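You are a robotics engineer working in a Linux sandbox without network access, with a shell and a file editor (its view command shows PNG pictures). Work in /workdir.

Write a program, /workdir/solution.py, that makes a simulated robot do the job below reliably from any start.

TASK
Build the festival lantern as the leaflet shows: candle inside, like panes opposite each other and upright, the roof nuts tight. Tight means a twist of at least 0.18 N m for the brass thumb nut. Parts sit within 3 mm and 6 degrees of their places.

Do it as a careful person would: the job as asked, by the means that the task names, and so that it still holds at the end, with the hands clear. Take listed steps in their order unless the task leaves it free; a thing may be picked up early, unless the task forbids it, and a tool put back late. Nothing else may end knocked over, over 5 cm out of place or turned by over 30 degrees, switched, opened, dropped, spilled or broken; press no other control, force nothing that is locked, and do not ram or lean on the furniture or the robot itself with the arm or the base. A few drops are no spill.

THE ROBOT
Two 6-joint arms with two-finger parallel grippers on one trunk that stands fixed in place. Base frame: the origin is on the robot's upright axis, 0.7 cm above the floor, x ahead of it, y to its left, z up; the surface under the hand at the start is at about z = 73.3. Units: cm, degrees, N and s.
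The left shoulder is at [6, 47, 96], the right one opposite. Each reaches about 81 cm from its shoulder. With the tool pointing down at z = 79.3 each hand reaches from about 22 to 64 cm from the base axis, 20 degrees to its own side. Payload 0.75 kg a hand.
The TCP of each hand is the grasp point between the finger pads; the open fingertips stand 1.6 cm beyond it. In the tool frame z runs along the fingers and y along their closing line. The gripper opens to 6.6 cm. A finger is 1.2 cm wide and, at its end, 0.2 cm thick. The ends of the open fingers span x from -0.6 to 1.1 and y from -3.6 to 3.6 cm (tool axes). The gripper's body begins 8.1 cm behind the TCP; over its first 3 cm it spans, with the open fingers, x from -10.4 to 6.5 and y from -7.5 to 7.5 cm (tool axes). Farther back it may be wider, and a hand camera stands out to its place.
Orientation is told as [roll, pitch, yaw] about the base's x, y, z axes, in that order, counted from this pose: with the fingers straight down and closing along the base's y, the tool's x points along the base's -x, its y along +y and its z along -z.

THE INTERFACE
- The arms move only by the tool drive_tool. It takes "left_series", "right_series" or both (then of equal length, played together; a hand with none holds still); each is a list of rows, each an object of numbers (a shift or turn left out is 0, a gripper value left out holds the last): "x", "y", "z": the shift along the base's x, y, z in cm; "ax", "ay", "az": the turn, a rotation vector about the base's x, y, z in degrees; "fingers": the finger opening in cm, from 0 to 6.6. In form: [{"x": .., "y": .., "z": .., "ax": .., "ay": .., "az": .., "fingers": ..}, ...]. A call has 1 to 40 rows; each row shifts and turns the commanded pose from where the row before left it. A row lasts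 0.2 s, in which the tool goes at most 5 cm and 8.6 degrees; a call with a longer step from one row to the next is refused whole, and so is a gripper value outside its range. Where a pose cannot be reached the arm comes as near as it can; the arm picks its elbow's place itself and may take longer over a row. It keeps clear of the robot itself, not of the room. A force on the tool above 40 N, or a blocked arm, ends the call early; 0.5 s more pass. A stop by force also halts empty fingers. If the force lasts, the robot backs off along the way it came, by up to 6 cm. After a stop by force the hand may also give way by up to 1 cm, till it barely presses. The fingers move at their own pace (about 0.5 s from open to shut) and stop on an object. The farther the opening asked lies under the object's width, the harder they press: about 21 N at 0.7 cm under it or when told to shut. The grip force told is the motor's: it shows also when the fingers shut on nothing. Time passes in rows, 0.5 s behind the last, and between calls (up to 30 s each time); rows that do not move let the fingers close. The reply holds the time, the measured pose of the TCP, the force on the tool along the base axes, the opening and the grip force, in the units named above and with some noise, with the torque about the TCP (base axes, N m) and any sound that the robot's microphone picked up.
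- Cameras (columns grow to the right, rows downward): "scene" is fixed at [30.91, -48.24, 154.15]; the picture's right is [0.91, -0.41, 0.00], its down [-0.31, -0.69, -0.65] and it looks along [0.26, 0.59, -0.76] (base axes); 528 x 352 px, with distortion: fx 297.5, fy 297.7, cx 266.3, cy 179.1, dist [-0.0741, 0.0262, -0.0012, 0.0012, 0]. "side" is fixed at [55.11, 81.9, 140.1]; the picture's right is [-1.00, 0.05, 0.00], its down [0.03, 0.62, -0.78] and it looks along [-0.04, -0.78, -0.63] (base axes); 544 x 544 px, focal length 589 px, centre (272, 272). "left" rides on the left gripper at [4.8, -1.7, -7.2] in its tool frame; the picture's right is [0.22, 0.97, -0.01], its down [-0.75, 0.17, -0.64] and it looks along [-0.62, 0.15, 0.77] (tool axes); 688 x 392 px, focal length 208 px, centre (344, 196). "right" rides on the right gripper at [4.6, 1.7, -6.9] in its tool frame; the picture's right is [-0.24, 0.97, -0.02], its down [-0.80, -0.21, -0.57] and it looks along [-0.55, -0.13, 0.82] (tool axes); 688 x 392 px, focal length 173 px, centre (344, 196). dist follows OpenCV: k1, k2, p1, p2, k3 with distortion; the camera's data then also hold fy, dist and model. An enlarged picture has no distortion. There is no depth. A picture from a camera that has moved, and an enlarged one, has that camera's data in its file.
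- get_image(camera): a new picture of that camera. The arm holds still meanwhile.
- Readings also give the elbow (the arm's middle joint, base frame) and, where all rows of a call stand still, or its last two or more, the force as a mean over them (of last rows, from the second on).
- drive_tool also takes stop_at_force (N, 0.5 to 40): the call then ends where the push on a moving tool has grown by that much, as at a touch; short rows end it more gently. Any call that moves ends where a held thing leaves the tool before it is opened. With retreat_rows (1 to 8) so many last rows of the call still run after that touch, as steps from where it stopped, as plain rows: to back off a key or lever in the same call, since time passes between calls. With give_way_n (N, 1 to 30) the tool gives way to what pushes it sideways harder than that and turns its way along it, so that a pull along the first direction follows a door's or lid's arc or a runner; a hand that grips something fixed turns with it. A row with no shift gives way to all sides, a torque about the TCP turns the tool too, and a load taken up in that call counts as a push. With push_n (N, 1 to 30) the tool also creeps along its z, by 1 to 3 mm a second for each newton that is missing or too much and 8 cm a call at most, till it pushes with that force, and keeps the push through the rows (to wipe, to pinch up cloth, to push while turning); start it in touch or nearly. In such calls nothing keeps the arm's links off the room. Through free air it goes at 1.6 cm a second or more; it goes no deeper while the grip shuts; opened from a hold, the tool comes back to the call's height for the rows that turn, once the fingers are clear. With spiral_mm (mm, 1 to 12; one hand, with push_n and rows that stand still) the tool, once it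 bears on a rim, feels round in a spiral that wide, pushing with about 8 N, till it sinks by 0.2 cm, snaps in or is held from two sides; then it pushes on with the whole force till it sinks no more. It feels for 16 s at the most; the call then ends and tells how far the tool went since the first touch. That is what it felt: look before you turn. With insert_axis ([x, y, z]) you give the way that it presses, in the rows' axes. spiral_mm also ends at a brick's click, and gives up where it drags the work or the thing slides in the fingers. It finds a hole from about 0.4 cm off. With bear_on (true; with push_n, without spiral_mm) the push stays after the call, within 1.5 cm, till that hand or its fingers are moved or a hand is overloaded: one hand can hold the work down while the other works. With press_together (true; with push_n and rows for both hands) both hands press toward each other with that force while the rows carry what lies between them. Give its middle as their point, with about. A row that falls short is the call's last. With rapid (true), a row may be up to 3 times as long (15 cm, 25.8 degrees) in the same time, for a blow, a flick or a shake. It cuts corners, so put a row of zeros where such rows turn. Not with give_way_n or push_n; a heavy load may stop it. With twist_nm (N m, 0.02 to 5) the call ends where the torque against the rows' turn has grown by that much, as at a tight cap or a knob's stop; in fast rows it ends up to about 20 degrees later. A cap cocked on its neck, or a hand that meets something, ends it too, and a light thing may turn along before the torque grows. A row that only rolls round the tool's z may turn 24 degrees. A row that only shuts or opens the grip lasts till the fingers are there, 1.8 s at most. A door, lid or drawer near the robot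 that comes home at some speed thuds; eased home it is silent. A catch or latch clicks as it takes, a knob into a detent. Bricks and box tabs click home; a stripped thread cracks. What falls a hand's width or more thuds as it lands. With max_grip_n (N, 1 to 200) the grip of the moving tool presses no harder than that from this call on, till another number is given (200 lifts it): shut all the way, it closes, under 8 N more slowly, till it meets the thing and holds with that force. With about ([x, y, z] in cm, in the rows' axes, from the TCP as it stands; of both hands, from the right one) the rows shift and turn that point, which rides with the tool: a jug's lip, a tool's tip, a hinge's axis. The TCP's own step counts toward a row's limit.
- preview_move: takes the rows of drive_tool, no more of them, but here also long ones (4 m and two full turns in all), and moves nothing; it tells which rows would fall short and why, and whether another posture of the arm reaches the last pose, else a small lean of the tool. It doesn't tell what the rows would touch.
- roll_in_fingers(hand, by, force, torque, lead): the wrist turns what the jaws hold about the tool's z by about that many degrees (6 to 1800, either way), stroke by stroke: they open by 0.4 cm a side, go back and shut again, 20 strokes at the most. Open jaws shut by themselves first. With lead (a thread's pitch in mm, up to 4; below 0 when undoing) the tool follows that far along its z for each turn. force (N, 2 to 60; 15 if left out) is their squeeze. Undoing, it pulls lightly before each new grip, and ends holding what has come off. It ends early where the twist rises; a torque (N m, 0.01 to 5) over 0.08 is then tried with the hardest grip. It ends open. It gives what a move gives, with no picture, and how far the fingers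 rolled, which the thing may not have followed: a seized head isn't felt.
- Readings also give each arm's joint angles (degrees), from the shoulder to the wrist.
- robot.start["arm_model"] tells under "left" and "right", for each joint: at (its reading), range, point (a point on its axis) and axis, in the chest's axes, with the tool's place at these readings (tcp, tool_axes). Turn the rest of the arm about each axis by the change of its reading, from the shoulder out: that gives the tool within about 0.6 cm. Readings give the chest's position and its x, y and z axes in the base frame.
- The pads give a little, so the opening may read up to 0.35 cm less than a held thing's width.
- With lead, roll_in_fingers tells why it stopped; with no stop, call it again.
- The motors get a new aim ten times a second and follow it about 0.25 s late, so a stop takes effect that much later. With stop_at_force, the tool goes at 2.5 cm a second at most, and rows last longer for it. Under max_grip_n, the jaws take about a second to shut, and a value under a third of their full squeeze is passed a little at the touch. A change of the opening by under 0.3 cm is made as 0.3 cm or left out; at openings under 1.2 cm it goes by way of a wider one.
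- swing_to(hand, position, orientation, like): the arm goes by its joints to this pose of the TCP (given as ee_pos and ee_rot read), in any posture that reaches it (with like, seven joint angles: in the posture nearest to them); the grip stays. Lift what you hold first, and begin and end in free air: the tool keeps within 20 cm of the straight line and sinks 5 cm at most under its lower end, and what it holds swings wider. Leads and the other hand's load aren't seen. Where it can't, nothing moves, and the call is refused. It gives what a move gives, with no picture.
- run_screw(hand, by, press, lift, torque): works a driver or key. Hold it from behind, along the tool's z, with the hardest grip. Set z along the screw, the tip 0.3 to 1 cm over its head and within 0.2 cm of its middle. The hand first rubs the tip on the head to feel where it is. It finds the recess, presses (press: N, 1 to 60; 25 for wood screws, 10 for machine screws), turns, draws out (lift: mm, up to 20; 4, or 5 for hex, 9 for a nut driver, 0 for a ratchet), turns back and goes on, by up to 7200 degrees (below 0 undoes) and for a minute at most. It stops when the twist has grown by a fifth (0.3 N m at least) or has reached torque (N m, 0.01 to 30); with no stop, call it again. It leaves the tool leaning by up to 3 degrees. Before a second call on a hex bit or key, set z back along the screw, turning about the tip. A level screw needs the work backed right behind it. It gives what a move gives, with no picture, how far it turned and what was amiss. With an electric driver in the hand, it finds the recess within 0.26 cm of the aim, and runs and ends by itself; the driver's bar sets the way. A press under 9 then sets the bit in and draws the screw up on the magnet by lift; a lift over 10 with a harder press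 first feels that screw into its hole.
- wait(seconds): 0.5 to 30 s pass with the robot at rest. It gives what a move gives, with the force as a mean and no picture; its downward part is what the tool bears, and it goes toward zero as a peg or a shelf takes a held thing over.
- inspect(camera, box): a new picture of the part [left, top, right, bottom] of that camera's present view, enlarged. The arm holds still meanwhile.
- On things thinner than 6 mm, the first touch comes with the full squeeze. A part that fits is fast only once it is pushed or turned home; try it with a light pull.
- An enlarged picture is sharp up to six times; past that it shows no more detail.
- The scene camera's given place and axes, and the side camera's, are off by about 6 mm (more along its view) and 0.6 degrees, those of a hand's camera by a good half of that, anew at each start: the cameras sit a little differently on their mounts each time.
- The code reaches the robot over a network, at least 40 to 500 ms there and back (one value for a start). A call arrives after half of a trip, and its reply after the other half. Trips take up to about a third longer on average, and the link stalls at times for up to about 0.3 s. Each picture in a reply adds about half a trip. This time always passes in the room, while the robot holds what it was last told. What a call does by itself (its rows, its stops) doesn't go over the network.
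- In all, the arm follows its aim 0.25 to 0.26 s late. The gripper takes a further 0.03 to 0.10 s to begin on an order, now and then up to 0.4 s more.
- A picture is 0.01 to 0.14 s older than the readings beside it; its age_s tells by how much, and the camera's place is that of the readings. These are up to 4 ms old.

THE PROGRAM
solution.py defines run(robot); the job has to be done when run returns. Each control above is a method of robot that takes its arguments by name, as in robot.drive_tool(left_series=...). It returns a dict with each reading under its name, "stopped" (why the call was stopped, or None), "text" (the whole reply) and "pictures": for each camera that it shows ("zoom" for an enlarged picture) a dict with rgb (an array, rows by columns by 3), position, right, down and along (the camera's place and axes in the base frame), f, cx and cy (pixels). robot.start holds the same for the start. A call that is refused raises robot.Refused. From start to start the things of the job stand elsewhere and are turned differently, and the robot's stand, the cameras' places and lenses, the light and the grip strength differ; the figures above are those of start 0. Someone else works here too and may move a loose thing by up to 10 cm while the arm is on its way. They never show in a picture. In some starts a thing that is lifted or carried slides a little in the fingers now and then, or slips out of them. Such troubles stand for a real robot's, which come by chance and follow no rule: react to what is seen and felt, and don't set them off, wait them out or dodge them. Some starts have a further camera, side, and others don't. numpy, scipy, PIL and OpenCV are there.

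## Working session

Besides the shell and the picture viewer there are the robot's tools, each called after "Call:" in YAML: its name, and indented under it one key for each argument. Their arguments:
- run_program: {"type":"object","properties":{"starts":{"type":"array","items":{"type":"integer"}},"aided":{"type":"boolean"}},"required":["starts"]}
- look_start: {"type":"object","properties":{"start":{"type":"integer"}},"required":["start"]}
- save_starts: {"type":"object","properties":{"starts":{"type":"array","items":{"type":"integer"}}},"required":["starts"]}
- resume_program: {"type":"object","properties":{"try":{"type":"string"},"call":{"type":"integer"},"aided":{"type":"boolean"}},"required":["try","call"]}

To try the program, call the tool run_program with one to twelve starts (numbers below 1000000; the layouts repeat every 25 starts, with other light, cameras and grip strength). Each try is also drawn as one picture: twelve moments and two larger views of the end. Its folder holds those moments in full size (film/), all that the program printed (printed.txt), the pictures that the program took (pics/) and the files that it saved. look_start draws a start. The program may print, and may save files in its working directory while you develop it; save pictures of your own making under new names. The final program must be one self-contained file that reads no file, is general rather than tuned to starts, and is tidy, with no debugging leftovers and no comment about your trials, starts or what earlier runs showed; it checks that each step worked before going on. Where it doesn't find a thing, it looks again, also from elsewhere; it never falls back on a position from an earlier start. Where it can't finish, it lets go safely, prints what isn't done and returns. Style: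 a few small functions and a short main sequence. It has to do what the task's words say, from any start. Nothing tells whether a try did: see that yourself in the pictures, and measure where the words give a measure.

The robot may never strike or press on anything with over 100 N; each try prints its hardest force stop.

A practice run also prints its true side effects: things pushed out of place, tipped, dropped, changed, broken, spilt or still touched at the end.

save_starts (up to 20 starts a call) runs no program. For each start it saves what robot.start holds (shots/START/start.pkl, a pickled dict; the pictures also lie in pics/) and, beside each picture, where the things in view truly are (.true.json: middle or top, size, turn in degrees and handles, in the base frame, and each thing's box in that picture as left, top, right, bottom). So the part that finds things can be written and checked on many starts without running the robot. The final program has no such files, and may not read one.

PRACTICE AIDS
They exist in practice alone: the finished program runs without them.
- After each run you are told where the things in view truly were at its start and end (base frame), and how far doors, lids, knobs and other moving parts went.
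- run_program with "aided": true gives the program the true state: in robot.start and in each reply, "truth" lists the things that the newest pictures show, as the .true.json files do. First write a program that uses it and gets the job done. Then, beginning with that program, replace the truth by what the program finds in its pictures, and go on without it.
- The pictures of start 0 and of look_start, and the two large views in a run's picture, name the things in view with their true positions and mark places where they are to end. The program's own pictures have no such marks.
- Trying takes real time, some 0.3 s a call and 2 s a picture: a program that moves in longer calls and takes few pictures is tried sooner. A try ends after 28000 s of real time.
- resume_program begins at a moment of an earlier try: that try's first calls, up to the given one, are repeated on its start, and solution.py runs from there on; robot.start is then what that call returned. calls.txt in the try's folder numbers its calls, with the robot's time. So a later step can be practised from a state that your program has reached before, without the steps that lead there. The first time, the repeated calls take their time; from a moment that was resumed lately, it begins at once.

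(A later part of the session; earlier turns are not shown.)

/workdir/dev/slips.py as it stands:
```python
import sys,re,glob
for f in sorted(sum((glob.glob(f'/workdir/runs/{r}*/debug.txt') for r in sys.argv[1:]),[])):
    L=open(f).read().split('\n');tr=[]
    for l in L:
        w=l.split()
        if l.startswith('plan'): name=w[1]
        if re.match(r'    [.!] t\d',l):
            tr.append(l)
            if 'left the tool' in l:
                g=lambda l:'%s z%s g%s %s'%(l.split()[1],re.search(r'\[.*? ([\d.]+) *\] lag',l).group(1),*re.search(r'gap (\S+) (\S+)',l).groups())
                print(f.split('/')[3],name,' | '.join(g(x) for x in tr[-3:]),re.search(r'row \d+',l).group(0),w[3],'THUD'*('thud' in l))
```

Call:
run_program:
  starts: [96,97,98,100,101,102,104,105,106,107,108,111]

```text
start 96: the program ran to its end; ended at 2999 s after 1438 calls; force stops 0; side effects: none; picture: runs/063_start96/film.png
truly, at the start (base frame, cm): lantern base middle [62.8, 12.7, 81.5], turned -56.0 degrees; grooved post middle [41.4, 40.7, 80.7], turned 124.0 degrees; grooved post middle [44.6, 44.5, 80.7], turned -21.0 degrees; grooved post middle [50.3, 41.1, 80.7], turned 82.0 degrees; grooved post middle [58.1, 40.9, 80.7], turned 34.0 degrees; red lantern pane middle [40.2, 30.0, 80.6], turned -89.0 degrees; yellow lantern pane middle [52.3, 30.3, 80.6], turned -89.0 degrees; red lantern pane middle [46.3, 30.1, 80.6], turned -89.0 degrees; yellow lantern pane middle [58.3, 30.4, 80.6], turned -89.0 degrees; battery candle middle [60.9, -28.4, 77.6], turned 126.0 degrees; lantern roof middle [65.3, -14.5, 76.9], turned -69.0 degrees; brass thumb nut middle [39.9, 1.1, 74.8], turned 97.0 degrees; brass thumb nut middle [48.8, -13.6, 74.8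], turned 61.0 degrees; brass thumb nut middle [49.3, -21.1, 74.8], turned 67.0 degrees; brass thumb nut middle [38.7, -19.0, 74.8], turned 94.0 degrees; pine parts board middle [49.0, 34.7, 75.4], turned -89.0 degrees
truly, at the end (base frame, cm): lantern base middle [29.4, 5.4, 81.5], turned -59.0 degrees; grooved post middle [21.8, 7.3, 81.9], turned 31.0 degrees; grooved post middle [27.6, -2.1, 81.9], turned -59.0 degrees; grooved post middle [37.0, 3.6, 81.9], turned 36.0 degrees; grooved post middle [31.3, 13.0, 81.9], turned -59.0 degrees; red lantern pane middle [32.3, 0.6, 81.8], turned -149.0 degrees; yellow lantern pane middle [24.7, 2.5, 81.8], turned -59.0 degrees; red lantern pane middle [26.5, 10.1, 81.8], turned -149.0 degrees; yellow lantern pane middle [34.1, 8.2, 81.8], turned -59.0 degrees; battery candle middle [29.5, 5.5, 79.8], turned 143.0 degrees; lantern roof middle [29.5, 5.4, 90.7], turned -59.0 degrees; brass thumb nut middle [37.0, 3.6, 89.2], turned -165.0 degrees; brass thumb nut middle [27.6, -2.2, 89.2], turned -175.0 degrees; brass thumb nut middle [21.8, 7.3, 89.2], turned -131.0 degrees; brass thumb nut middle [31.3, 13.0, 89.2], turned 93.0 degrees; white melon seed dish middle [49.4, -37.0, 75.7], turned 21.0 degrees

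start 97: the program ran to its end; ended at 3140 s after 1534 calls; force stops 0; side effects: none; picture: runs/063_start97/film.png
truly, at the start (base frame, cm): lantern base middle [53.3, 9.3, 81.7], turned -73.0 degrees; grooved post middle [47.4, 41.1, 80.9], turned -21.0 degrees; grooved post middle [54.0, 43.2, 80.9], turned -75.0 degrees; grooved post middle [58.7, 47.5, 80.9], turned -137.0 degrees; grooved post middle [64.0, 46.8, 80.9], turned 120.0 degrees; red lantern pane middle [67.5, 36.6, 80.8], turned -71.0 degrees; yellow lantern pane middle [56.2, 32.7, 80.8], turned -71.0 degrees; red lantern pane middle [61.8, 34.7, 80.8], turned -71.0 degrees; yellow lantern pane middle [50.5, 30.8, 80.8], turned -71.0 degrees; battery candle middle [58.1, -32.9, 77.8], turned 113.0 degrees; lantern roof middle [67.6, -17.1, 77.1], turned -85.0 degrees; brass thumb nut middle [44.9, -10.6, 75.1], turned 105.0 degrees; brass thumb nut middle [52.7, -17.0, 75.1], turned 138.0 degrees; brass thumb nut middle [40.2, -13.2, 75.1], turned 111.0 degrees; brass thumb nut middle [49.3, -12.9, 75.1], turned 72.0 degrees; pine parts board middle [57.3, 37.9, 75.6], turned -71.0 degrees
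truly, at the end (base frame, cm): lantern base middle [29.3, 4.8, 81.7], turned -39.0 degrees; grooved post middle [28.4, 12.5, 82.1], turned -39.0 degrees; grooved post middle [37.0, 5.7, 82.1], turned -129.0 degrees; grooved post middle [21.5, 4.0, 82.1], turned -130.0 degrees; grooved post middle [30.1, -2.9, 82.1], turned 51.0 degrees; red lantern pane middle [33.5, 1.3, 82.0], turned -129.0 degrees; yellow lantern pane middle [32.7, 9.1, 82.0], turned -39.0 degrees; red lantern pane middle [25.0, 8.2, 82.0], turned -129.0 degrees; yellow lantern pane middle [25.8, 0.5, 82.0], turned -39.0 degrees; battery candle middle [29.3, 4.9, 80.0], turned 149.0 degrees; lantern roof middle [29.3, 4.9, 90.8], turned -39.0 degrees; brass thumb nut middle [37.0, 5.7, 89.3], turned -44.0 degrees; brass thumb nut middle [30.1, -2.9, 89.3], turned -15.0 degrees; brass thumb nut middle [21.5, 4.0, 89.3], turned -38.0 degrees; brass thumb nut middle [28.4, 12.6, 89.3], turned 29.0 degrees; white melon seed dish middle [49.0, -42.5, 75.9], turned 31.0 degrees
Mishap: the nut is not where it was.
Mishap: a nut had tipped and was stood up again.

start 98: the program ran to its end; ended at 3488 s after 1737 calls; force stops 0; side effects: none; picture: runs/063_start98/film.png
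truly, at the start (base frame, cm): lantern base middle [57.1, 8.6, 81.3], turned -90.0 degrees; grooved post middle [47.5, 40.7, 80.5], turned -173.0 degrees; grooved post middle [52.1, 43.3, 80.5], turned -91.0 degrees; grooved post middle [60.5, 43.5, 80.5], turned -131.0 degrees; grooved post middle [64.1, 47.2, 80.5], turned 152.0 degrees; red lantern pane middle [68.7, 34.1, 80.4], turned -77.0 degrees; yellow lantern pane middle [57.0, 31.3, 80.4], turned -77.0 degrees; red lantern pane middle [62.8, 32.7, 80.4], turned -77.0 degrees; yellow lantern pane middle [51.1, 29.9, 80.4], turned -77.0 degrees; battery candle middle [58.1, -28.8, 77.4], turned 82.0 degrees; lantern roof middle [66.9, -12.6, 76.7], turned -95.0 degrees; brass thumb nut middle [43.8, 8.1, 74.6], turned 42.0 degrees; brass thumb nut middle [45.3, -6.5, 74.6], turned 109.0 degrees; brass thumb nut middle [47.7, -19.2, 74.6], turned 62.0 degrees; brass thumb nut middle [53.9, -23.5, 74.6], turned 117.0 degrees; small socket wheel middle [29.9, 74.6, 75.4], turned -114.0 degrees
truly, at the end (base frame, cm): lantern base middle [30.0, 6.0, 81.3], turned -36.0 degrees; grooved post middle [28.7, 13.7, 81.7], turned 144.0 degrees; grooved post middle [37.8, 7.3, 81.7], turned -126.0 degrees; grooved post middle [22.3, 4.8, 81.7], turned 144.0 degrees; grooved post middle [31.3, -1.7, 81.7], turned -38.0 degrees; red lantern pane middle [34.5, 2.8, 81.6], turned 54.0 degrees; yellow lantern pane middle [26.8, 1.5, 81.6], turned -36.0 degrees; red lantern pane middle [25.5, 9.3, 81.6], turned -125.0 degrees; yellow lantern pane middle [33.2, 10.6, 81.6], turned -36.0 degrees; battery candle middle [30.0, 6.1, 79.6], turned 122.0 degrees; lantern roof middle [30.0, 6.0, 90.5], turned -36.0 degrees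; brass thumb nut middle [37.7, 7.3, 89.0], turned 34.0 degrees; brass thumb nut middle [22.3, 4.7, 89.0], turned 62.0 degrees; brass thumb nut middle [31.3, -1.7, 89.0], turned 26.0 degrees; brass thumb nut middle [28.8, 13.7, 89.0], turned 16.0 degrees; white melon seed dish middle [52.0, -37.8, 75.5], turned 38.0 degrees
Mishap: the left arm was stopped: stopped in row 6 (left hand): the held thing left the tool; the commanded pose is now the measured one.
Mishap: the nut is not where it was.

start 100: the program ran to its end; ended at 3476 s after 1477 calls; force stops 0; side effects: none; picture: runs/063_start100/film.png
truly, at the start (base frame, cm): lantern base middle [59.2, 9.7, 80.8], turned -99.0 degrees; grooved post middle [47.3, 45.4, 80.0], turned 91.0 degrees; grooved post middle [54.0, 45.9, 80.0], turned -35.0 degrees; grooved post middle [59.1, 42.8, 80.0], turned -69.0 degrees; grooved post middle [64.3, 43.8, 80.0], turned -117.0 degrees; red lantern pane middle [49.1, 30.9, 79.9], turned -83.0 degrees; yellow lantern pane middle [60.9, 32.2, 79.9], turned -83.0 degrees; red lantern pane middle [55.0, 31.6, 79.9], turned -83.0 degrees; yellow lantern pane middle [66.8, 32.9, 79.9], turned -83.0 degrees; battery candle middle [56.8, -27.2, 76.9], turned 111.0 degrees; lantern roof middle [62.1, -13.7, 76.3], turned -94.0 degrees; brass thumb nut middle [46.4, -4.9, 74.2], turned 81.0 degrees; brass thumb nut middle [47.5, -10.3, 74.2], turned 72.0 degrees; brass thumb nut middle [41.1, -15.6, 74.2], turned 49.0 degrees; brass thumb nut middle [47.2, -27.4, 74.2], turned 61.0 degrees; pine parts board middle [57.7, 36.4, 74.8], turned -83.0 degrees
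truly, at the end (base frame, cm): lantern base middle [30.1, 5.7, 80.8], turned -37.0 degrees; grooved post middle [37.8, 6.7, 81.2], turned 56.0 degrees; grooved post middle [31.2, -2.0, 81.2], turned -127.0 degrees; grooved post middle [29.0, 13.3, 81.2], turned -127.0 degrees; grooved post middle [22.5, 4.6, 81.2], turned -127.0 degrees; red lantern pane middle [25.7, 8.9, 81.1], turned -127.0 degrees; yellow lantern pane middle [26.8, 1.3, 81.1], turned -37.0 degrees; red lantern pane middle [34.4, 2.3, 81.1], turned -127.0 degrees; yellow lantern pane middle [33.3, 10.0, 81.1], turned 143.0 degrees; battery candle middle [30.1, 5.8, 79.1], turned 149.0 degrees; lantern roof middle [30.1, 5.7, 89.8], turned -37.0 degrees; brass thumb nut middle [37.8, 6.7, 88.4], turned 78.0 degrees; brass thumb nut middle [29.1, 13.3, 88.4], turned 36.0 degrees; brass thumb nut middle [22.5, 4.6, 88.4], turned 51.0 degrees; brass thumb nut middle [31.2, -2.0, 88.4], turned 55.0 degrees; yellow walnut dish middle [46.6, -50.2, 75.0], turned 167.0 degrees
Mishap: the roof is not where it was.

start 101: the program ran to its end; ended at 2485 s after 1267 calls; force stops 0; side effects: none; picture: runs/063_start101/film.png
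truly, at the start (base frame, cm): lantern base middle [56.3, 13.0, 81.0], turned -71.0 degrees; grooved post middle [48.2, 44.2, 80.1], turned -89.0 degrees; grooved post middle [53.0, 47.2, 80.1], turned -74.0 degrees; grooved post middle [59.2, 43.3, 80.1], turned -178.0 degrees; grooved post middle [64.9, 44.3, 80.1], turned 173.0 degrees; red lantern pane middle [47.9, 31.3, 80.0], turned -83.0 degrees; yellow lantern pane middle [60.5, 32.8, 80.0], turned -83.0 degrees; red lantern pane middle [54.2, 32.0, 80.0], turned -83.0 degrees; yellow lantern pane middle [66.7, 33.5, 80.0], turned -83.0 degrees; battery candle middle [52.4, -22.2, 76.8], turned 133.0 degrees; lantern roof middle [67.7, -13.3, 76.2], turned -82.0 degrees; brass thumb nut middle [46.1, -6.7, 74.0], turned 106.0 degrees; brass thumb nut middle [49.2, -11.2, 74.0], turned 110.0 degrees; brass thumb nut middle [44.4, -17.1, 74.0], turned 128.0 degrees; brass thumb nut middle [44.1, -24.1, 74.0], turned 62.0 degrees; pine parts board middle [57.0, 37.1, 74.6], turned -83.0 degrees
truly, at the end (base frame, cm): lantern base middle [29.9, 4.6, 81.0], turned -115.0 degrees; grooved post middle [37.6, 7.4, 81.4], turned -111.0 degrees; grooved post middle [22.3, 1.8, 81.4], turned 156.0 degrees; grooved post middle [27.1, 12.3, 81.4], turned 155.0 degrees; grooved post middle [32.7, -3.1, 81.4], turned 156.0 degrees; red lantern pane middle [32.3, 9.8, 81.3], turned -26.0 degrees; yellow lantern pane middle [60.3, 32.8, 80.0], turned -83.0 degrees; red lantern pane middle [54.0, 32.0, 76.5], turned -83.0 degrees; yellow lantern pane middle [66.6, 33.5, 80.0], turned -83.0 degrees; battery candle middle [29.9, 4.7, 79.2], turned 168.0 degrees; lantern roof middle [67.7, -13.3, 76.2], turned -82.0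 degrees; brass thumb nut middle [46.1, -6.7, 74.0], turned 106.0 degrees; brass thumb nut middle [49.2, -11.2, 74.0], turned 110.0 degrees; brass thumb nut middle [44.4, -17.1, 74.0], turned 128.0 degrees; brass thumb nut middle [44.1, -24.1, 74.0], turned 62.0 degrees; white melon seed dish middle [52.7, -43.4, 74.9], turned -23.0 degrees
Mishap: the left arm was stopped: stopped in row 9 (left hand): the held thing left the tool; the commanded pose is now the measured one.
Mishap: no red pane is to be seen.
Mishap: no red pane is to be seen.
Mishap: no red pane is to be seen.
Mishap: no red pane is to be seen.
Mishap: no red pane is to be seen.
Mishap: no red pane is to be seen.
Not built in: red pane, yellow pane, yellow pane, roof, nut, nut, nut, nut

start 102: the program ran to its end; ended at 2870 s after 1383 calls; force stops 0; side effects: none; picture: runs/063_start102/film.png
truly, at the start (base frame, cm): lantern base middle [51.3, 7.6, 80.2], turned -61.0 degrees; grooved post middle [41.3, 37.3, 79.4], turned 91.0 degrees; grooved post middle [48.9, 35.4, 79.4], turned -163.0 degrees; grooved post middle [55.0, 36.3, 79.4], turned 164.0 degrees; grooved post middle [60.6, 36.3, 79.4], turned -104.0 degrees; red lantern pane middle [43.1, 26.1, 79.3], turned -88.0 degrees; yellow lantern pane middle [54.3, 26.6, 79.3], turned -88.0 degrees; red lantern pane middle [48.7, 26.3, 79.3], turned -88.0 degrees; yellow lantern pane middle [59.9, 26.8, 79.3], turned -88.0 degrees; battery candle middle [72.5, -33.0, 76.5], turned 46.0 degrees; lantern roof middle [62.2, -12.6, 75.9], turned -93.0 degrees; brass thumb nut middle [43.0, -8.6, 74.0], turned 68.0 degrees; brass thumb nut middle [43.9, -16.8, 74.0], turned 98.0 degrees; brass thumb nut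 middle [53.7, -27.5, 74.0], turned 117.0 degrees; brass thumb nut middle [38.7, -24.9, 74.0], turned 117.0 degrees; small socket wheel middle [23.5, 76.7, 74.9], turned -133.0 degrees
truly, at the end (base frame, cm): lantern base middle [30.1, 3.8, 80.2], turned -64.0 degrees; grooved post middle [23.2, 6.1, 80.5], turned 26.0 degrees; grooved post middle [27.8, -3.1, 80.5], turned 116.0 degrees; grooved post middle [37.0, 1.4, 80.5], turned 116.0 degrees; grooved post middle [32.4, 10.6, 80.5], turned -152.0 degrees; red lantern pane middle [32.3, -0.9, 80.5], turned 26.0 degrees; yellow lantern pane middle [34.7, 5.9, 80.5], turned -64.0 degrees; red lantern pane middle [27.8, 8.3, 80.5], turned -154.0 degrees; yellow lantern pane middle [25.4, 1.5, 80.5], turned -64.0 degrees; battery candle middle [30.1, 3.8, 78.6], turned -138.0 degrees; lantern roof middle [30.1, 3.8, 88.7], turned -64.0 degrees; brass thumb nut middle [37.0, 1.4, 87.3], turned 133.0 degrees; brass thumb nut middle [32.4, 10.6, 87.3], turned 87.0 degrees; brass thumb nut middle [23.2, 6.1, 87.3], turned 124.0 degrees; brass thumb nut middle [27.7, -3.1, 87.3], turned 123.0 degrees; white melon seed dish middle [49.9, -46.3, 74.8], turned 52.0 degrees

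start 104: the program ran to its end; ended at 3206 s after 1394 calls; force stops 0; side effects: none; picture: runs/063_start104/film.png
truly, at the start (base frame, cm): lantern base middle [56.4, -1.6, 81.9], turned -115.0 degrees; grooved post middle [46.8, 32.5, 81.0], turned 142.0 degrees; grooved post middle [51.7, 34.5, 81.0], turned 124.0 degrees; grooved post middle [59.5, 37.8, 81.0], turned -132.0 degrees; grooved post middle [61.2, 41.9, 81.0], turned -25.0 degrees; red lantern pane middle [64.2, 29.8, 81.0], turned -55.0 degrees; yellow lantern pane middle [54.8, 23.3, 81.0], turned -55.0 degrees; red lantern pane middle [59.5, 26.5, 81.0], turned -55.0 degrees; yellow lantern pane middle [68.9, 33.1, 81.0], turned -55.0 degrees; battery candle middle [59.4, -38.8, 78.1], turned 90.0 degrees; lantern roof middle [63.0, -22.1, 77.5], turned -95.0 degrees; brass thumb nut middle [47.1, -8.7, 75.5], turned 58.0 degrees; brass thumb nut middle [48.3, -20.9, 75.5], turned 75.0 degrees; brass thumb nut middle [43.9, -25.1, 75.5], turned 76.0 degrees; brass thumb nut middle [37.4, -20.4, 75.5], turned 92.0 degrees; small socket wheel middle [31.5, 67.0, 76.2], turned -136.0 degrees
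truly, at the end (base frame, cm): lantern base middle [30.5, 4.3, 81.9], turned -122.0 degrees; grooved post middle [23.3, 2.6, 82.2], turned 148.0 degrees; grooved post middle [28.8, 11.5, 82.2], turned 61.0 degrees; grooved post middle [32.3, -2.9, 82.2], turned -32.0 degrees; grooved post middle [37.8, 6.0, 82.2], turned -29.0 degrees; red lantern pane middle [27.7, -0.2, 82.1], turned 148.0 degrees; yellow lantern pane middle [26.1, 7.0, 82.1], turned -121.0 degrees; red lantern pane middle [33.2, 8.8, 82.1], turned -32.0 degrees; yellow lantern pane middle [35.0, 1.5, 82.1], turned -122.0 degrees; battery candle middle [30.6, 4.3, 80.2], turned 148.0 degrees; lantern roof middle [30.5, 4.3, 90.5], turned -32.0 degrees; brass thumb nut middle [32.3, -2.9, 89.1], turned -144.0 degrees; brass thumb nut middle [28.8, 11.5, 89.1], turned 66.0 degrees; brass thumb nut middle [23.3, 2.6, 89.1], turned 79.0 degrees; brass thumb nut middle [37.8, 6.0, 89.1], turned 102.0 degrees; white melon seed dish middle [42.1, -46.2, 76.5], turned -61.0 degrees

start 105: the program ran to its end; ended at 2865 s after 1336 calls; force stops 0; side effects: none; picture: runs/063_start105/film.png
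truly, at the start (base frame, cm): lantern base middle [59.7, 4.5, 82.0], turned -103.0 degrees; grooved post middle [37.2, 36.5, 81.1], turned 55.0 degrees; grooved post middle [41.5, 34.0, 81.1], turned 152.0 degrees; grooved post middle [48.5, 35.2, 81.1], turned -167.0 degrees; grooved post middle [55.3, 37.0, 81.1], turned -20.0 degrees; red lantern pane middle [40.0, 21.9, 81.1], turned -77.0 degrees; yellow lantern pane middle [52.0, 24.8, 81.1], turned -77.0 degrees; red lantern pane middle [46.0, 23.3, 81.1], turned -77.0 degrees; yellow lantern pane middle [58.0, 26.2, 81.1], turned -77.0 degrees; battery candle middle [56.6, -36.6, 77.9], turned 96.0 degrees; lantern roof middle [62.5, -19.0, 77.3], turned -90.0 degrees; brass thumb nut middle [49.6, -13.8, 75.1], turned 52.0 degrees; brass thumb nut middle [50.5, -20.6, 75.1], turned 95.0 degrees; brass thumb nut middle [48.4, -27.1, 75.1], turned 91.0 degrees; brass thumb nut middle [37.4, -22.2, 75.1], turned 125.0 degrees; pine parts board middle [48.1, 28.6, 75.7], turned -77.0 degrees
truly, at the end (base frame, cm): lantern base middle [28.6, 5.4, 82.0], turned -72.0 degrees; grooved post middle [21.5, 9.0, 82.4], turned 18.0 degrees; grooved post middle [32.2, 12.5, 82.4], turned 109.0 degrees; grooved post middle [24.9, -1.7, 82.4], turned 108.0 degrees; grooved post middle [35.7, 1.7, 82.4], turned -162.0 degrees; red lantern pane middle [27.0, 10.7, 82.3], turned 18.0 degrees; yellow lantern pane middle [34.0, 7.0, 82.3], turned -72.0 degrees; red lantern pane middle [30.3, -0.1, 82.3], turned 18.0 degrees; yellow lantern pane middle [23.3, 3.6, 82.3], turned -72.0 degrees; battery candle middle [28.6, 5.5, 80.2], turned 99.0 degrees; lantern roof middle [28.6, 5.4, 91.3], turned -72.0 degrees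; brass thumb nut middle [32.2, 12.5, 89.8], turned -21.0 degrees; brass thumb nut middle [35.7, 1.7, 89.8], turned -121.0 degrees; brass thumb nut middle [21.5, 9.0, 89.8], turned -98.0 degrees; brass thumb nut middle [24.9, -1.7, 89.8], turned -79.0 degrees; white melon seed dish middle [46.3, -48.1, 76.1], turned 21.0 degrees
Mishap: the nut is not where it was.

start 106: the program ran to its end; ended at 2808 s after 1279 calls; force stops 0; side effects: none; picture: runs/063_start106/film.png
truly, at the start (base frame, cm): lantern base middle [53.9, 9.8, 82.5], turned -95.0 degrees; grooved post middle [42.0, 47.2, 81.6], turned -18.0 degrees; grooved post middle [47.4, 43.4, 81.6], turned 114.0 degrees; grooved post middle [52.2, 48.2, 81.6], turned -171.0 degrees; grooved post middle [59.5, 49.0, 81.6], turned 84.0 degrees; red lantern pane middle [43.4, 32.3, 81.5], turned -85.0 degrees; yellow lantern pane middle [55.9, 33.4, 81.5], turned -85.0 degrees; red lantern pane middle [49.6, 32.9, 81.5], turned -85.0 degrees; yellow lantern pane middle [62.2, 34.0, 81.5], turned -85.0 degrees; battery candle middle [64.1, -31.1, 78.3], turned 83.0 degrees; lantern roof middle [64.2, -13.3, 77.6], turned -75.0 degrees; brass thumb nut middle [40.3, -5.2, 75.5], turned 139.0 degrees; brass thumb nut middle [47.7, -13.7, 75.5], turned 60.0 degrees; brass thumb nut middle [40.6, -14.5, 75.5], turned 88.0 degrees; brass thumb nut middle [51.9, -12.8, 75.5], turned 62.0 degrees; pine parts board middle [52.1, 37.8, 76.1], turned -85.0 degrees
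truly, at the end (base frame, cm): lantern base middle [29.0, 3.5, 82.5], turned -114.0 degrees; grooved post middle [26.1, 11.1, 82.8], turned -23.0 degrees; grooved post middle [21.4, 0.6, 82.8], turned -26.0 degrees; grooved post middle [31.9, -4.1, 82.8], turned -24.0 degrees; grooved post middle [36.6, 6.4, 82.8], turned 67.0 degrees; red lantern pane middle [26.7, -1.9, 82.8], turned -24.0 degrees; yellow lantern pane middle [34.3, 1.0, 82.8], turned -114.0 degrees; red lantern pane middle [31.4, 8.7, 82.8], turned -24.0 degrees; yellow lantern pane middle [23.8, 5.8, 82.8], turned -114.0 degrees; battery candle middle [29.0, 3.6, 80.6], turned 134.0 degrees; lantern roof middle [29.0, 3.5, 92.0], turned -24.0 degrees; brass thumb nut middle [21.4, 0.6, 90.5], turned 8.0 degrees; brass thumb nut middle [36.6, 6.4, 90.5], turned -59.0 degrees; brass thumb nut middle [31.9, -4.1, 90.5], turned 3.0 degrees; brass thumb nut middle [26.1, 11.1, 90.5], turned -66.0 degrees; white melon seed dish middle [48.1, -36.4, 76.3], turned 62.0 degrees

start 107: the program ran to its end; ended at 3314 s after 1588 calls; force stops 0; side effects: none; picture: runs/063_start107/film.png
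truly, at the start (base frame, cm): lantern base middle [54.6, 6.0, 82.0], turned -107.0 degrees; grooved post middle [45.7, 45.7, 81.1], turned -33.0 degrees; grooved post middle [48.5, 43.5, 81.1], turned 148.0 degrees; grooved post middle [53.7, 37.8, 81.1], turned -134.0 degrees; grooved post middle [60.7, 33.7, 81.1], turned -74.0 degrees; red lantern pane middle [38.0, 35.6, 81.1], turned -126.0 degrees; yellow lantern pane middle [47.7, 28.4, 81.1], turned -126.0 degrees; red lantern pane middle [42.8, 32.0, 81.1], turned -126.0 degrees; yellow lantern pane middle [52.5, 24.9, 81.1], turned -126.0 degrees; battery candle middle [52.2, -32.0, 78.0], turned 131.0 degrees; lantern roof middle [62.3, -15.3, 77.3], turned -105.0 degrees; brass thumb nut middle [44.1, -8.7, 75.3], turned 100.0 degrees; brass thumb nut middle [47.3, -13.0, 75.3], turned 86.0 degrees; brass thumb nut middle [42.8, -16.0, 75.3], turned 90.0 degrees; brass thumb nut middle [42.4, -22.5, 75.3], turned 99.0 degrees; pine parts board middle [48.1, 33.7, 75.8], turned -126.0 degrees
truly, at the end (base frame, cm): lantern base middle [28.8, 6.9, 82.0], turned -59.0 degrees; grooved post middle [21.2, 8.7, 82.3], turned -59.0 degrees; grooved post middle [30.6, 14.5, 82.3], turned 122.0 degrees; grooved post middle [27.0, -0.7, 82.3], turned -149.0 degrees; grooved post middle [36.4, 5.1, 82.3], turned -147.0 degrees; red lantern pane middle [31.6, 2.2, 82.3], turned 32.0 degrees; yellow lantern pane middle [33.5, 9.7, 82.3], turned 121.0 degrees; red lantern pane middle [25.9, 11.6, 82.3], turned 32.0 degrees; yellow lantern pane middle [24.1, 4.1, 82.3], turned 121.0 degrees; battery candle middle [28.8, 7.0, 80.2], turned 147.0 degrees; lantern roof middle [28.9, 7.0, 91.1], turned -58.0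 degrees; brass thumb nut middle [27.0, -0.7, 89.6], turned 38.0 degrees; brass thumb nut middle [36.4, 5.1, 89.6], turned -48.0 degrees; brass thumb nut middle [30.7, 14.5, 89.6], turned -74.0 degrees; brass thumb nut middle [21.2, 8.7, 89.6], turned -164.0 degrees; yellow walnut dish middle [44.4, -51.2, 76.2], turned -168.0 degrees
Mishap: the right arm was stopped: stopped in row 8 (right hand): the held thing left the tool; the commanded pose is now the measured one.

start 108: the program ran to its end; ended at 3129 s after 1443 calls; force stops 0; side effects: none; picture: runs/063_start108/film.png
truly, at the start (base frame, cm): lantern base middle [59.3, 11.8, 82.7], turned -98.0 degrees; grooved post middle [42.9, 46.1, 81.8], turned 104.0 degrees; grooved post middle [47.4, 46.0, 81.8], turned 95.0 degrees; grooved post middle [53.8, 43.4, 81.8], turned 35.0 degrees; grooved post middle [60.5, 46.1, 81.8], turned 109.0 degrees; red lantern pane middle [42.0, 32.6, 81.8], turned -95.0 degrees; yellow lantern pane middle [54.7, 31.5, 81.8], turned -95.0 degrees; red lantern pane middle [48.3, 32.1, 81.8], turned -95.0 degrees; yellow lantern pane middle [61.1, 31.0, 81.8], turned -95.0 degrees; battery candle middle [59.3, -27.1, 78.5], turned 102.0 degrees; lantern roof middle [62.3, -12.9, 77.8], turned -85.0 degrees; brass thumb nut middle [45.4, 4.0, 75.6], turned 109.0 degrees; brass thumb nut middle [43.4, -10.8, 75.6], turned 81.0 degrees; brass thumb nut middle [42.3, -21.1, 75.6], turned 92.0 degrees; brass thumb nut middle [49.3, -24.6, 75.6], turned 73.0 degrees; pine parts board middle [51.7, 36.6, 76.2], turned -95.0 degrees
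truly, at the end (base frame, cm): lantern base middle [28.8, 6.5, 82.7], turned -60.0 degrees; grooved post middle [30.9, 14.5, 83.1], turned 33.0 degrees; grooved post middle [36.8, 4.4, 83.1], turned 30.0 degrees; grooved post middle [26.7, -1.5, 83.1], turned -59.0 degrees; grooved post middle [20.8, 8.6, 83.1], turned 28.0 degrees; red lantern pane middle [31.7, 1.5, 83.1], turned -150.0 degrees; yellow lantern pane middle [23.7, 3.4, 83.1], turned -59.0 degrees; red lantern pane middle [25.9, 11.5, 83.1], turned -149.0 degrees; yellow lantern pane middle [33.9, 9.4, 83.1], turned -60.0 degrees; battery candle middle [28.7, 6.6, 80.9], turned 147.0 degrees; lantern roof middle [28.8, 6.5, 92.4], turned -59.0 degrees; brass thumb nut middle [36.8, 4.4, 90.9], turned 135.0 degrees; brass thumb nut middle [20.8, 8.6, 90.9], turned 62.0 degrees; brass thumb nut middle [30.9, 14.5, 90.9], turned -109.0 degrees; brass thumb nut middle [26.7, -1.5, 90.9], turned 53.0 degrees; white melon seed dish middle [45.5, -43.6, 76.6], turned -36.0 degrees
Mishap: the left arm was stopped: stopped in row 4 (left hand): the held thing left the tool; the commanded pose is now the measured one.

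start 111: the program ran to its end; ended at 4047 s after 1980 calls; force stops 0; side effects: none; picture: runs/063_start111/film.png
truly, at the start (base frame, cm): lantern base middle [58.2, -16.2, 81.2], turned -85.0 degrees; grooved post middle [40.7, 20.8, 80.3], turned 81.0 degrees; grooved post middle [46.9, 19.5, 80.3], turned -100.0 degrees; grooved post middle [51.5, 19.9, 80.3], turned -86.0 degrees; grooved post middle [57.4, 21.4, 80.3], turned -63.0 degrees; red lantern pane middle [42.1, 7.4, 80.3], turned -85.0 degrees; yellow lantern pane middle [48.4, 8.0, 80.3], turned -85.0 degrees; red lantern pane middle [54.7, 8.5, 80.3], turned -85.0 degrees; yellow lantern pane middle [61.1, 9.1, 80.3], turned -85.0 degrees; battery candle middle [53.9, -40.6, 77.0], turned 119.0 degrees; lantern roof middle [67.4, -40.7, 76.3], turned -63.0 degrees; brass thumb nut middle [66.1, -27.5, 74.1], turned 78.0 degrees; brass thumb nut middle [48.1, -35.2, 74.1], turned 49.0 degrees; brass thumb nut middle [49.4, -50.9, 74.1], turned 114.0 degrees; brass thumb nut middle [41.9, -47.8, 74.1], turned 108.0 degrees; pine parts board middle [50.9, 13.0, 74.7], turned -85.0 degrees
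truly, at the end (base frame, cm): lantern base middle [28.9, 6.0, 81.2], turned -130.0 degrees; grooved post middle [20.7, 5.3, 81.6], turned 50.0 degrees; grooved post middle [29.6, -2.2, 81.6], turned -128.0 degrees; grooved post middle [37.1, 6.8, 81.6], turned -133.0 degrees; grooved post middle [28.1, 14.2, 81.6], turned -39.0 degrees; red lantern pane middle [25.1, 1.5, 81.5], turned -40.0 degrees; yellow lantern pane middle [24.3, 9.8, 81.5], turned 50.0 degrees; red lantern pane middle [32.6, 10.5, 81.5], turned 140.0 degrees; yellow lantern pane middle [33.3, 2.3, 81.5], turned 50.0 degrees; battery candle middle [28.9, 6.1, 79.4], turned 168.0 degrees; lantern roof middle [28.9, 6.1, 90.8], turned -40.0 degrees; brass thumb nut middle [37.1, 6.8, 89.3], turned -14.0 degrees; brass thumb nut middle [29.6, -2.2, 89.3], turned -42.0 degrees; brass thumb nut middle [20.7, 5.3, 89.3], turned 48.0 degrees; brass thumb nut middle [28.2, 14.3, 89.3], turned 164.0 degrees; small socket wheel middle [22.2, 43.3, 74.8], turned -95.0 degrees
Mishap: the base has not come within reach.
Mishap: the red pane is not where it was.
Mishap: the left arm was stopped: stopped in row 5 (left hand): the held thing left the tool; the commanded pose is now the measured one.
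```

View /workdir/runs/063_start101/film.png

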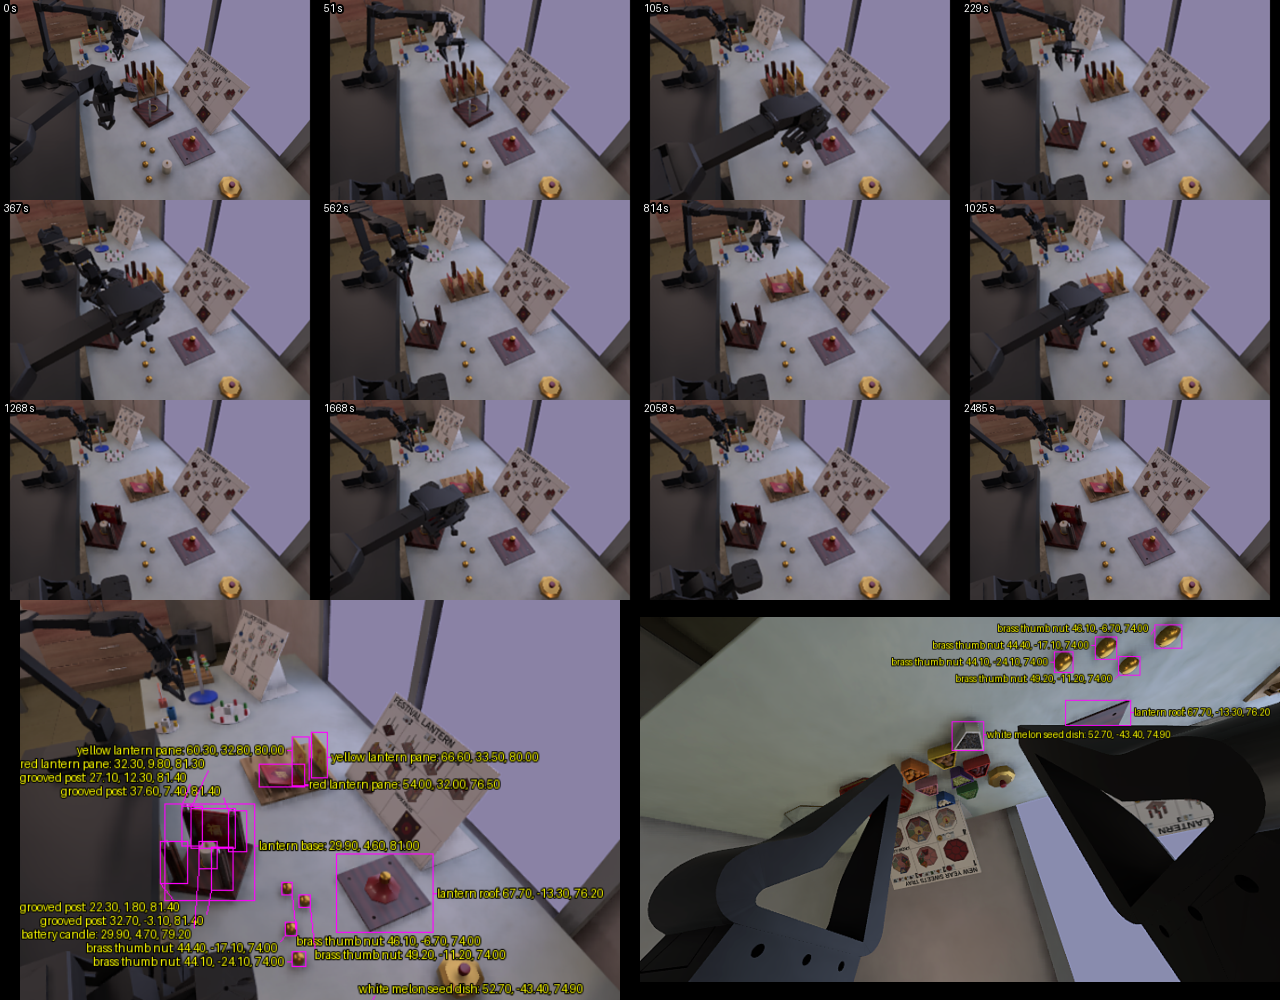

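```bash
cd /workdir; ls runs/063_start101/pics | wc -l; ls runs/063_start101/pics | tail -3; grep -n -i -E "left the tool|thud" runs/063_start*/calls.txt | cut -c1-220; head -3 runs/063_start101/calls.txt | cut -c1-200
```

```text
996
996_left.png
998_left.json
998_left.png
1 0.8 s swing_to
2 1.6 s swing_to
3 2.5 s drive_tool
```

```bash
cd /workdir && python3 dev/slips.py 01 02 03 04 2>/dev/null | awk '{split($0,a,"|"); split(a[2],b," "); split(a[3],c," "); print $1,$2,b[1],b[2],c[1],c[2],c[5],c[6],c[7],c[8]}' | cut -c1-90; cat exp/drop.py; for s in 98 108 111 101; do echo $s; awk '$1+0>0{print $1,$2,$4}' runs/063_start$s/calls.txt | grep swing_to | sed -n 3,5p; done
```

```text
037_start11 candle t199.5 z82.76 t202.9 z83.19 row 11 n16 
039_start0 nut t1686.7 z89.94 t1688.4 z89.92 row 6 n6 
042_start11 nut t209.0 z83.11 t212.7 z83.44 row 12 n26 
042_start14 nut t1771.7 z93.25 t1773.7 z92.42 row 4 n5 
042_start14 nut t2285.5 z92.97 t2287.8 z92.86 row 5 n5 
042_start15 nut t1763.4 z91.08 t1765.3 z97.22 row 5 n7 
042_start17 yellow t1368.2 z84.69 t1371.0 z86.17 row 6 n6 
042_start17 yellow t1374.6 z86.17 t1377.6 z93.69 row 7 n13 
042_start21 nut t1806.7 z98.38 t1809.5 z104.9 row 9 n24 THUD
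044_start17 yellow t1366.3 z84.52 t1369.2 z86.9 row 6 n6 
047_start17 nut t2184.2 z74.98 t2187.1 z77.18 row 6 n6 
048_start36 nut t235.0 z83.05 t237.5 z83.5 row 5 n7 
048_start38 roof t1452.9 z80.26 t1455.3 z91.16 row 9 n13 
048_start43 roof t1598.6 z82.24 t1601.5 z95. row 10 n13 
048_start45 nut t1527.5 z77.35 t1528.0 z77.4 row 1 n1 
048_start45 nut t2315.4 z89.69 t2317.1 z89.6 row 4 n4 
048_start46 nut t179.6 z95.02 t181.2 z89.22 row 6 n13 THUD
048_start46 post t698.1 z85.78 t700.0 z88.36 row 6 n6 
049_start51 roof t1244.0 z79.67 t1246.0 z86.8 row 7 n14 
049_start56 post t1625.8 z105.96 t1628.4 z108.76 row 7 n17 THUD

def drop(b, name, place, share, k=0):
    parts=[p for p in b.loose if p.name==name]
    arm, part, target, grasp = choose(b, [(a, p, free_spots(b,a,p,[b.lantern.spot])[0]) for a in b.arms for p in parts[:2]])
    pick_up(b, arm, part, grasp)
    top=arm.above(arm.tool,b.ceiling)
    if share<0:
        arm.move(raised(arm.tool,-share),pace=0.9); arm.move(raised(arm.tool,3),pace=0.9,fingers=5.5)
    else:
        arm.move(top,pace=0.9)
        d=np.r_[(b.lantern.spot-part.spot),0]
        arm.move(pose(d*share*0.8)@top,pace=1.3)
        arm.move(pose(d*share*1.2)@top,pace=1.3,fingers=5.5)
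    arm.load,arm.hold=None,PAD;b.loose.remove(part)
def _run(robot):
    b=Bench(robot)
    persist(b,draw_near)
    for name,share in (('post',0.55),('post',0.35),('candle',0.4)):
        try: drop(b,name,None,share)
        except b.mishaps as e:
            print(e)
            for a in b.arms:
                if a.load: b.loose.remove(a.load)
                a.load,a.hold=None,PAD
    b.stand_back()
    CHECKPOINT(b,'dropped')
    b.take_stock()
    CHECKPOINT(b,'stock')
    if 'candle' in b.missing or not any(p.fallen for p in b.loose if p.name=='candle'): LEAFLET.pop(0)
    else:
        try: mount_next(b)
        except b.mishaps as e: print('candle',e);LEAFLET.pop(0);b.stand_back()
    for p in b.loose:
        if p.name=='post' and not p.fallen: p.name='other'
    try:
        for p in [p for p in b.loose if p.name=='post']: mount_next(b)
    except b.mishaps as e: print('post',e)
    b.stand_back()
98
718 1306.7 swing_to
108
129 267.2 swing_to
111
1708 3533.2 swing_to
101
402 766.3 swing_to
```

```bash
cd /workdir && cmp solution.py /tmp/final_063.py && echo "solution.py is the final file"
```

```text
solution.py is the final file
```

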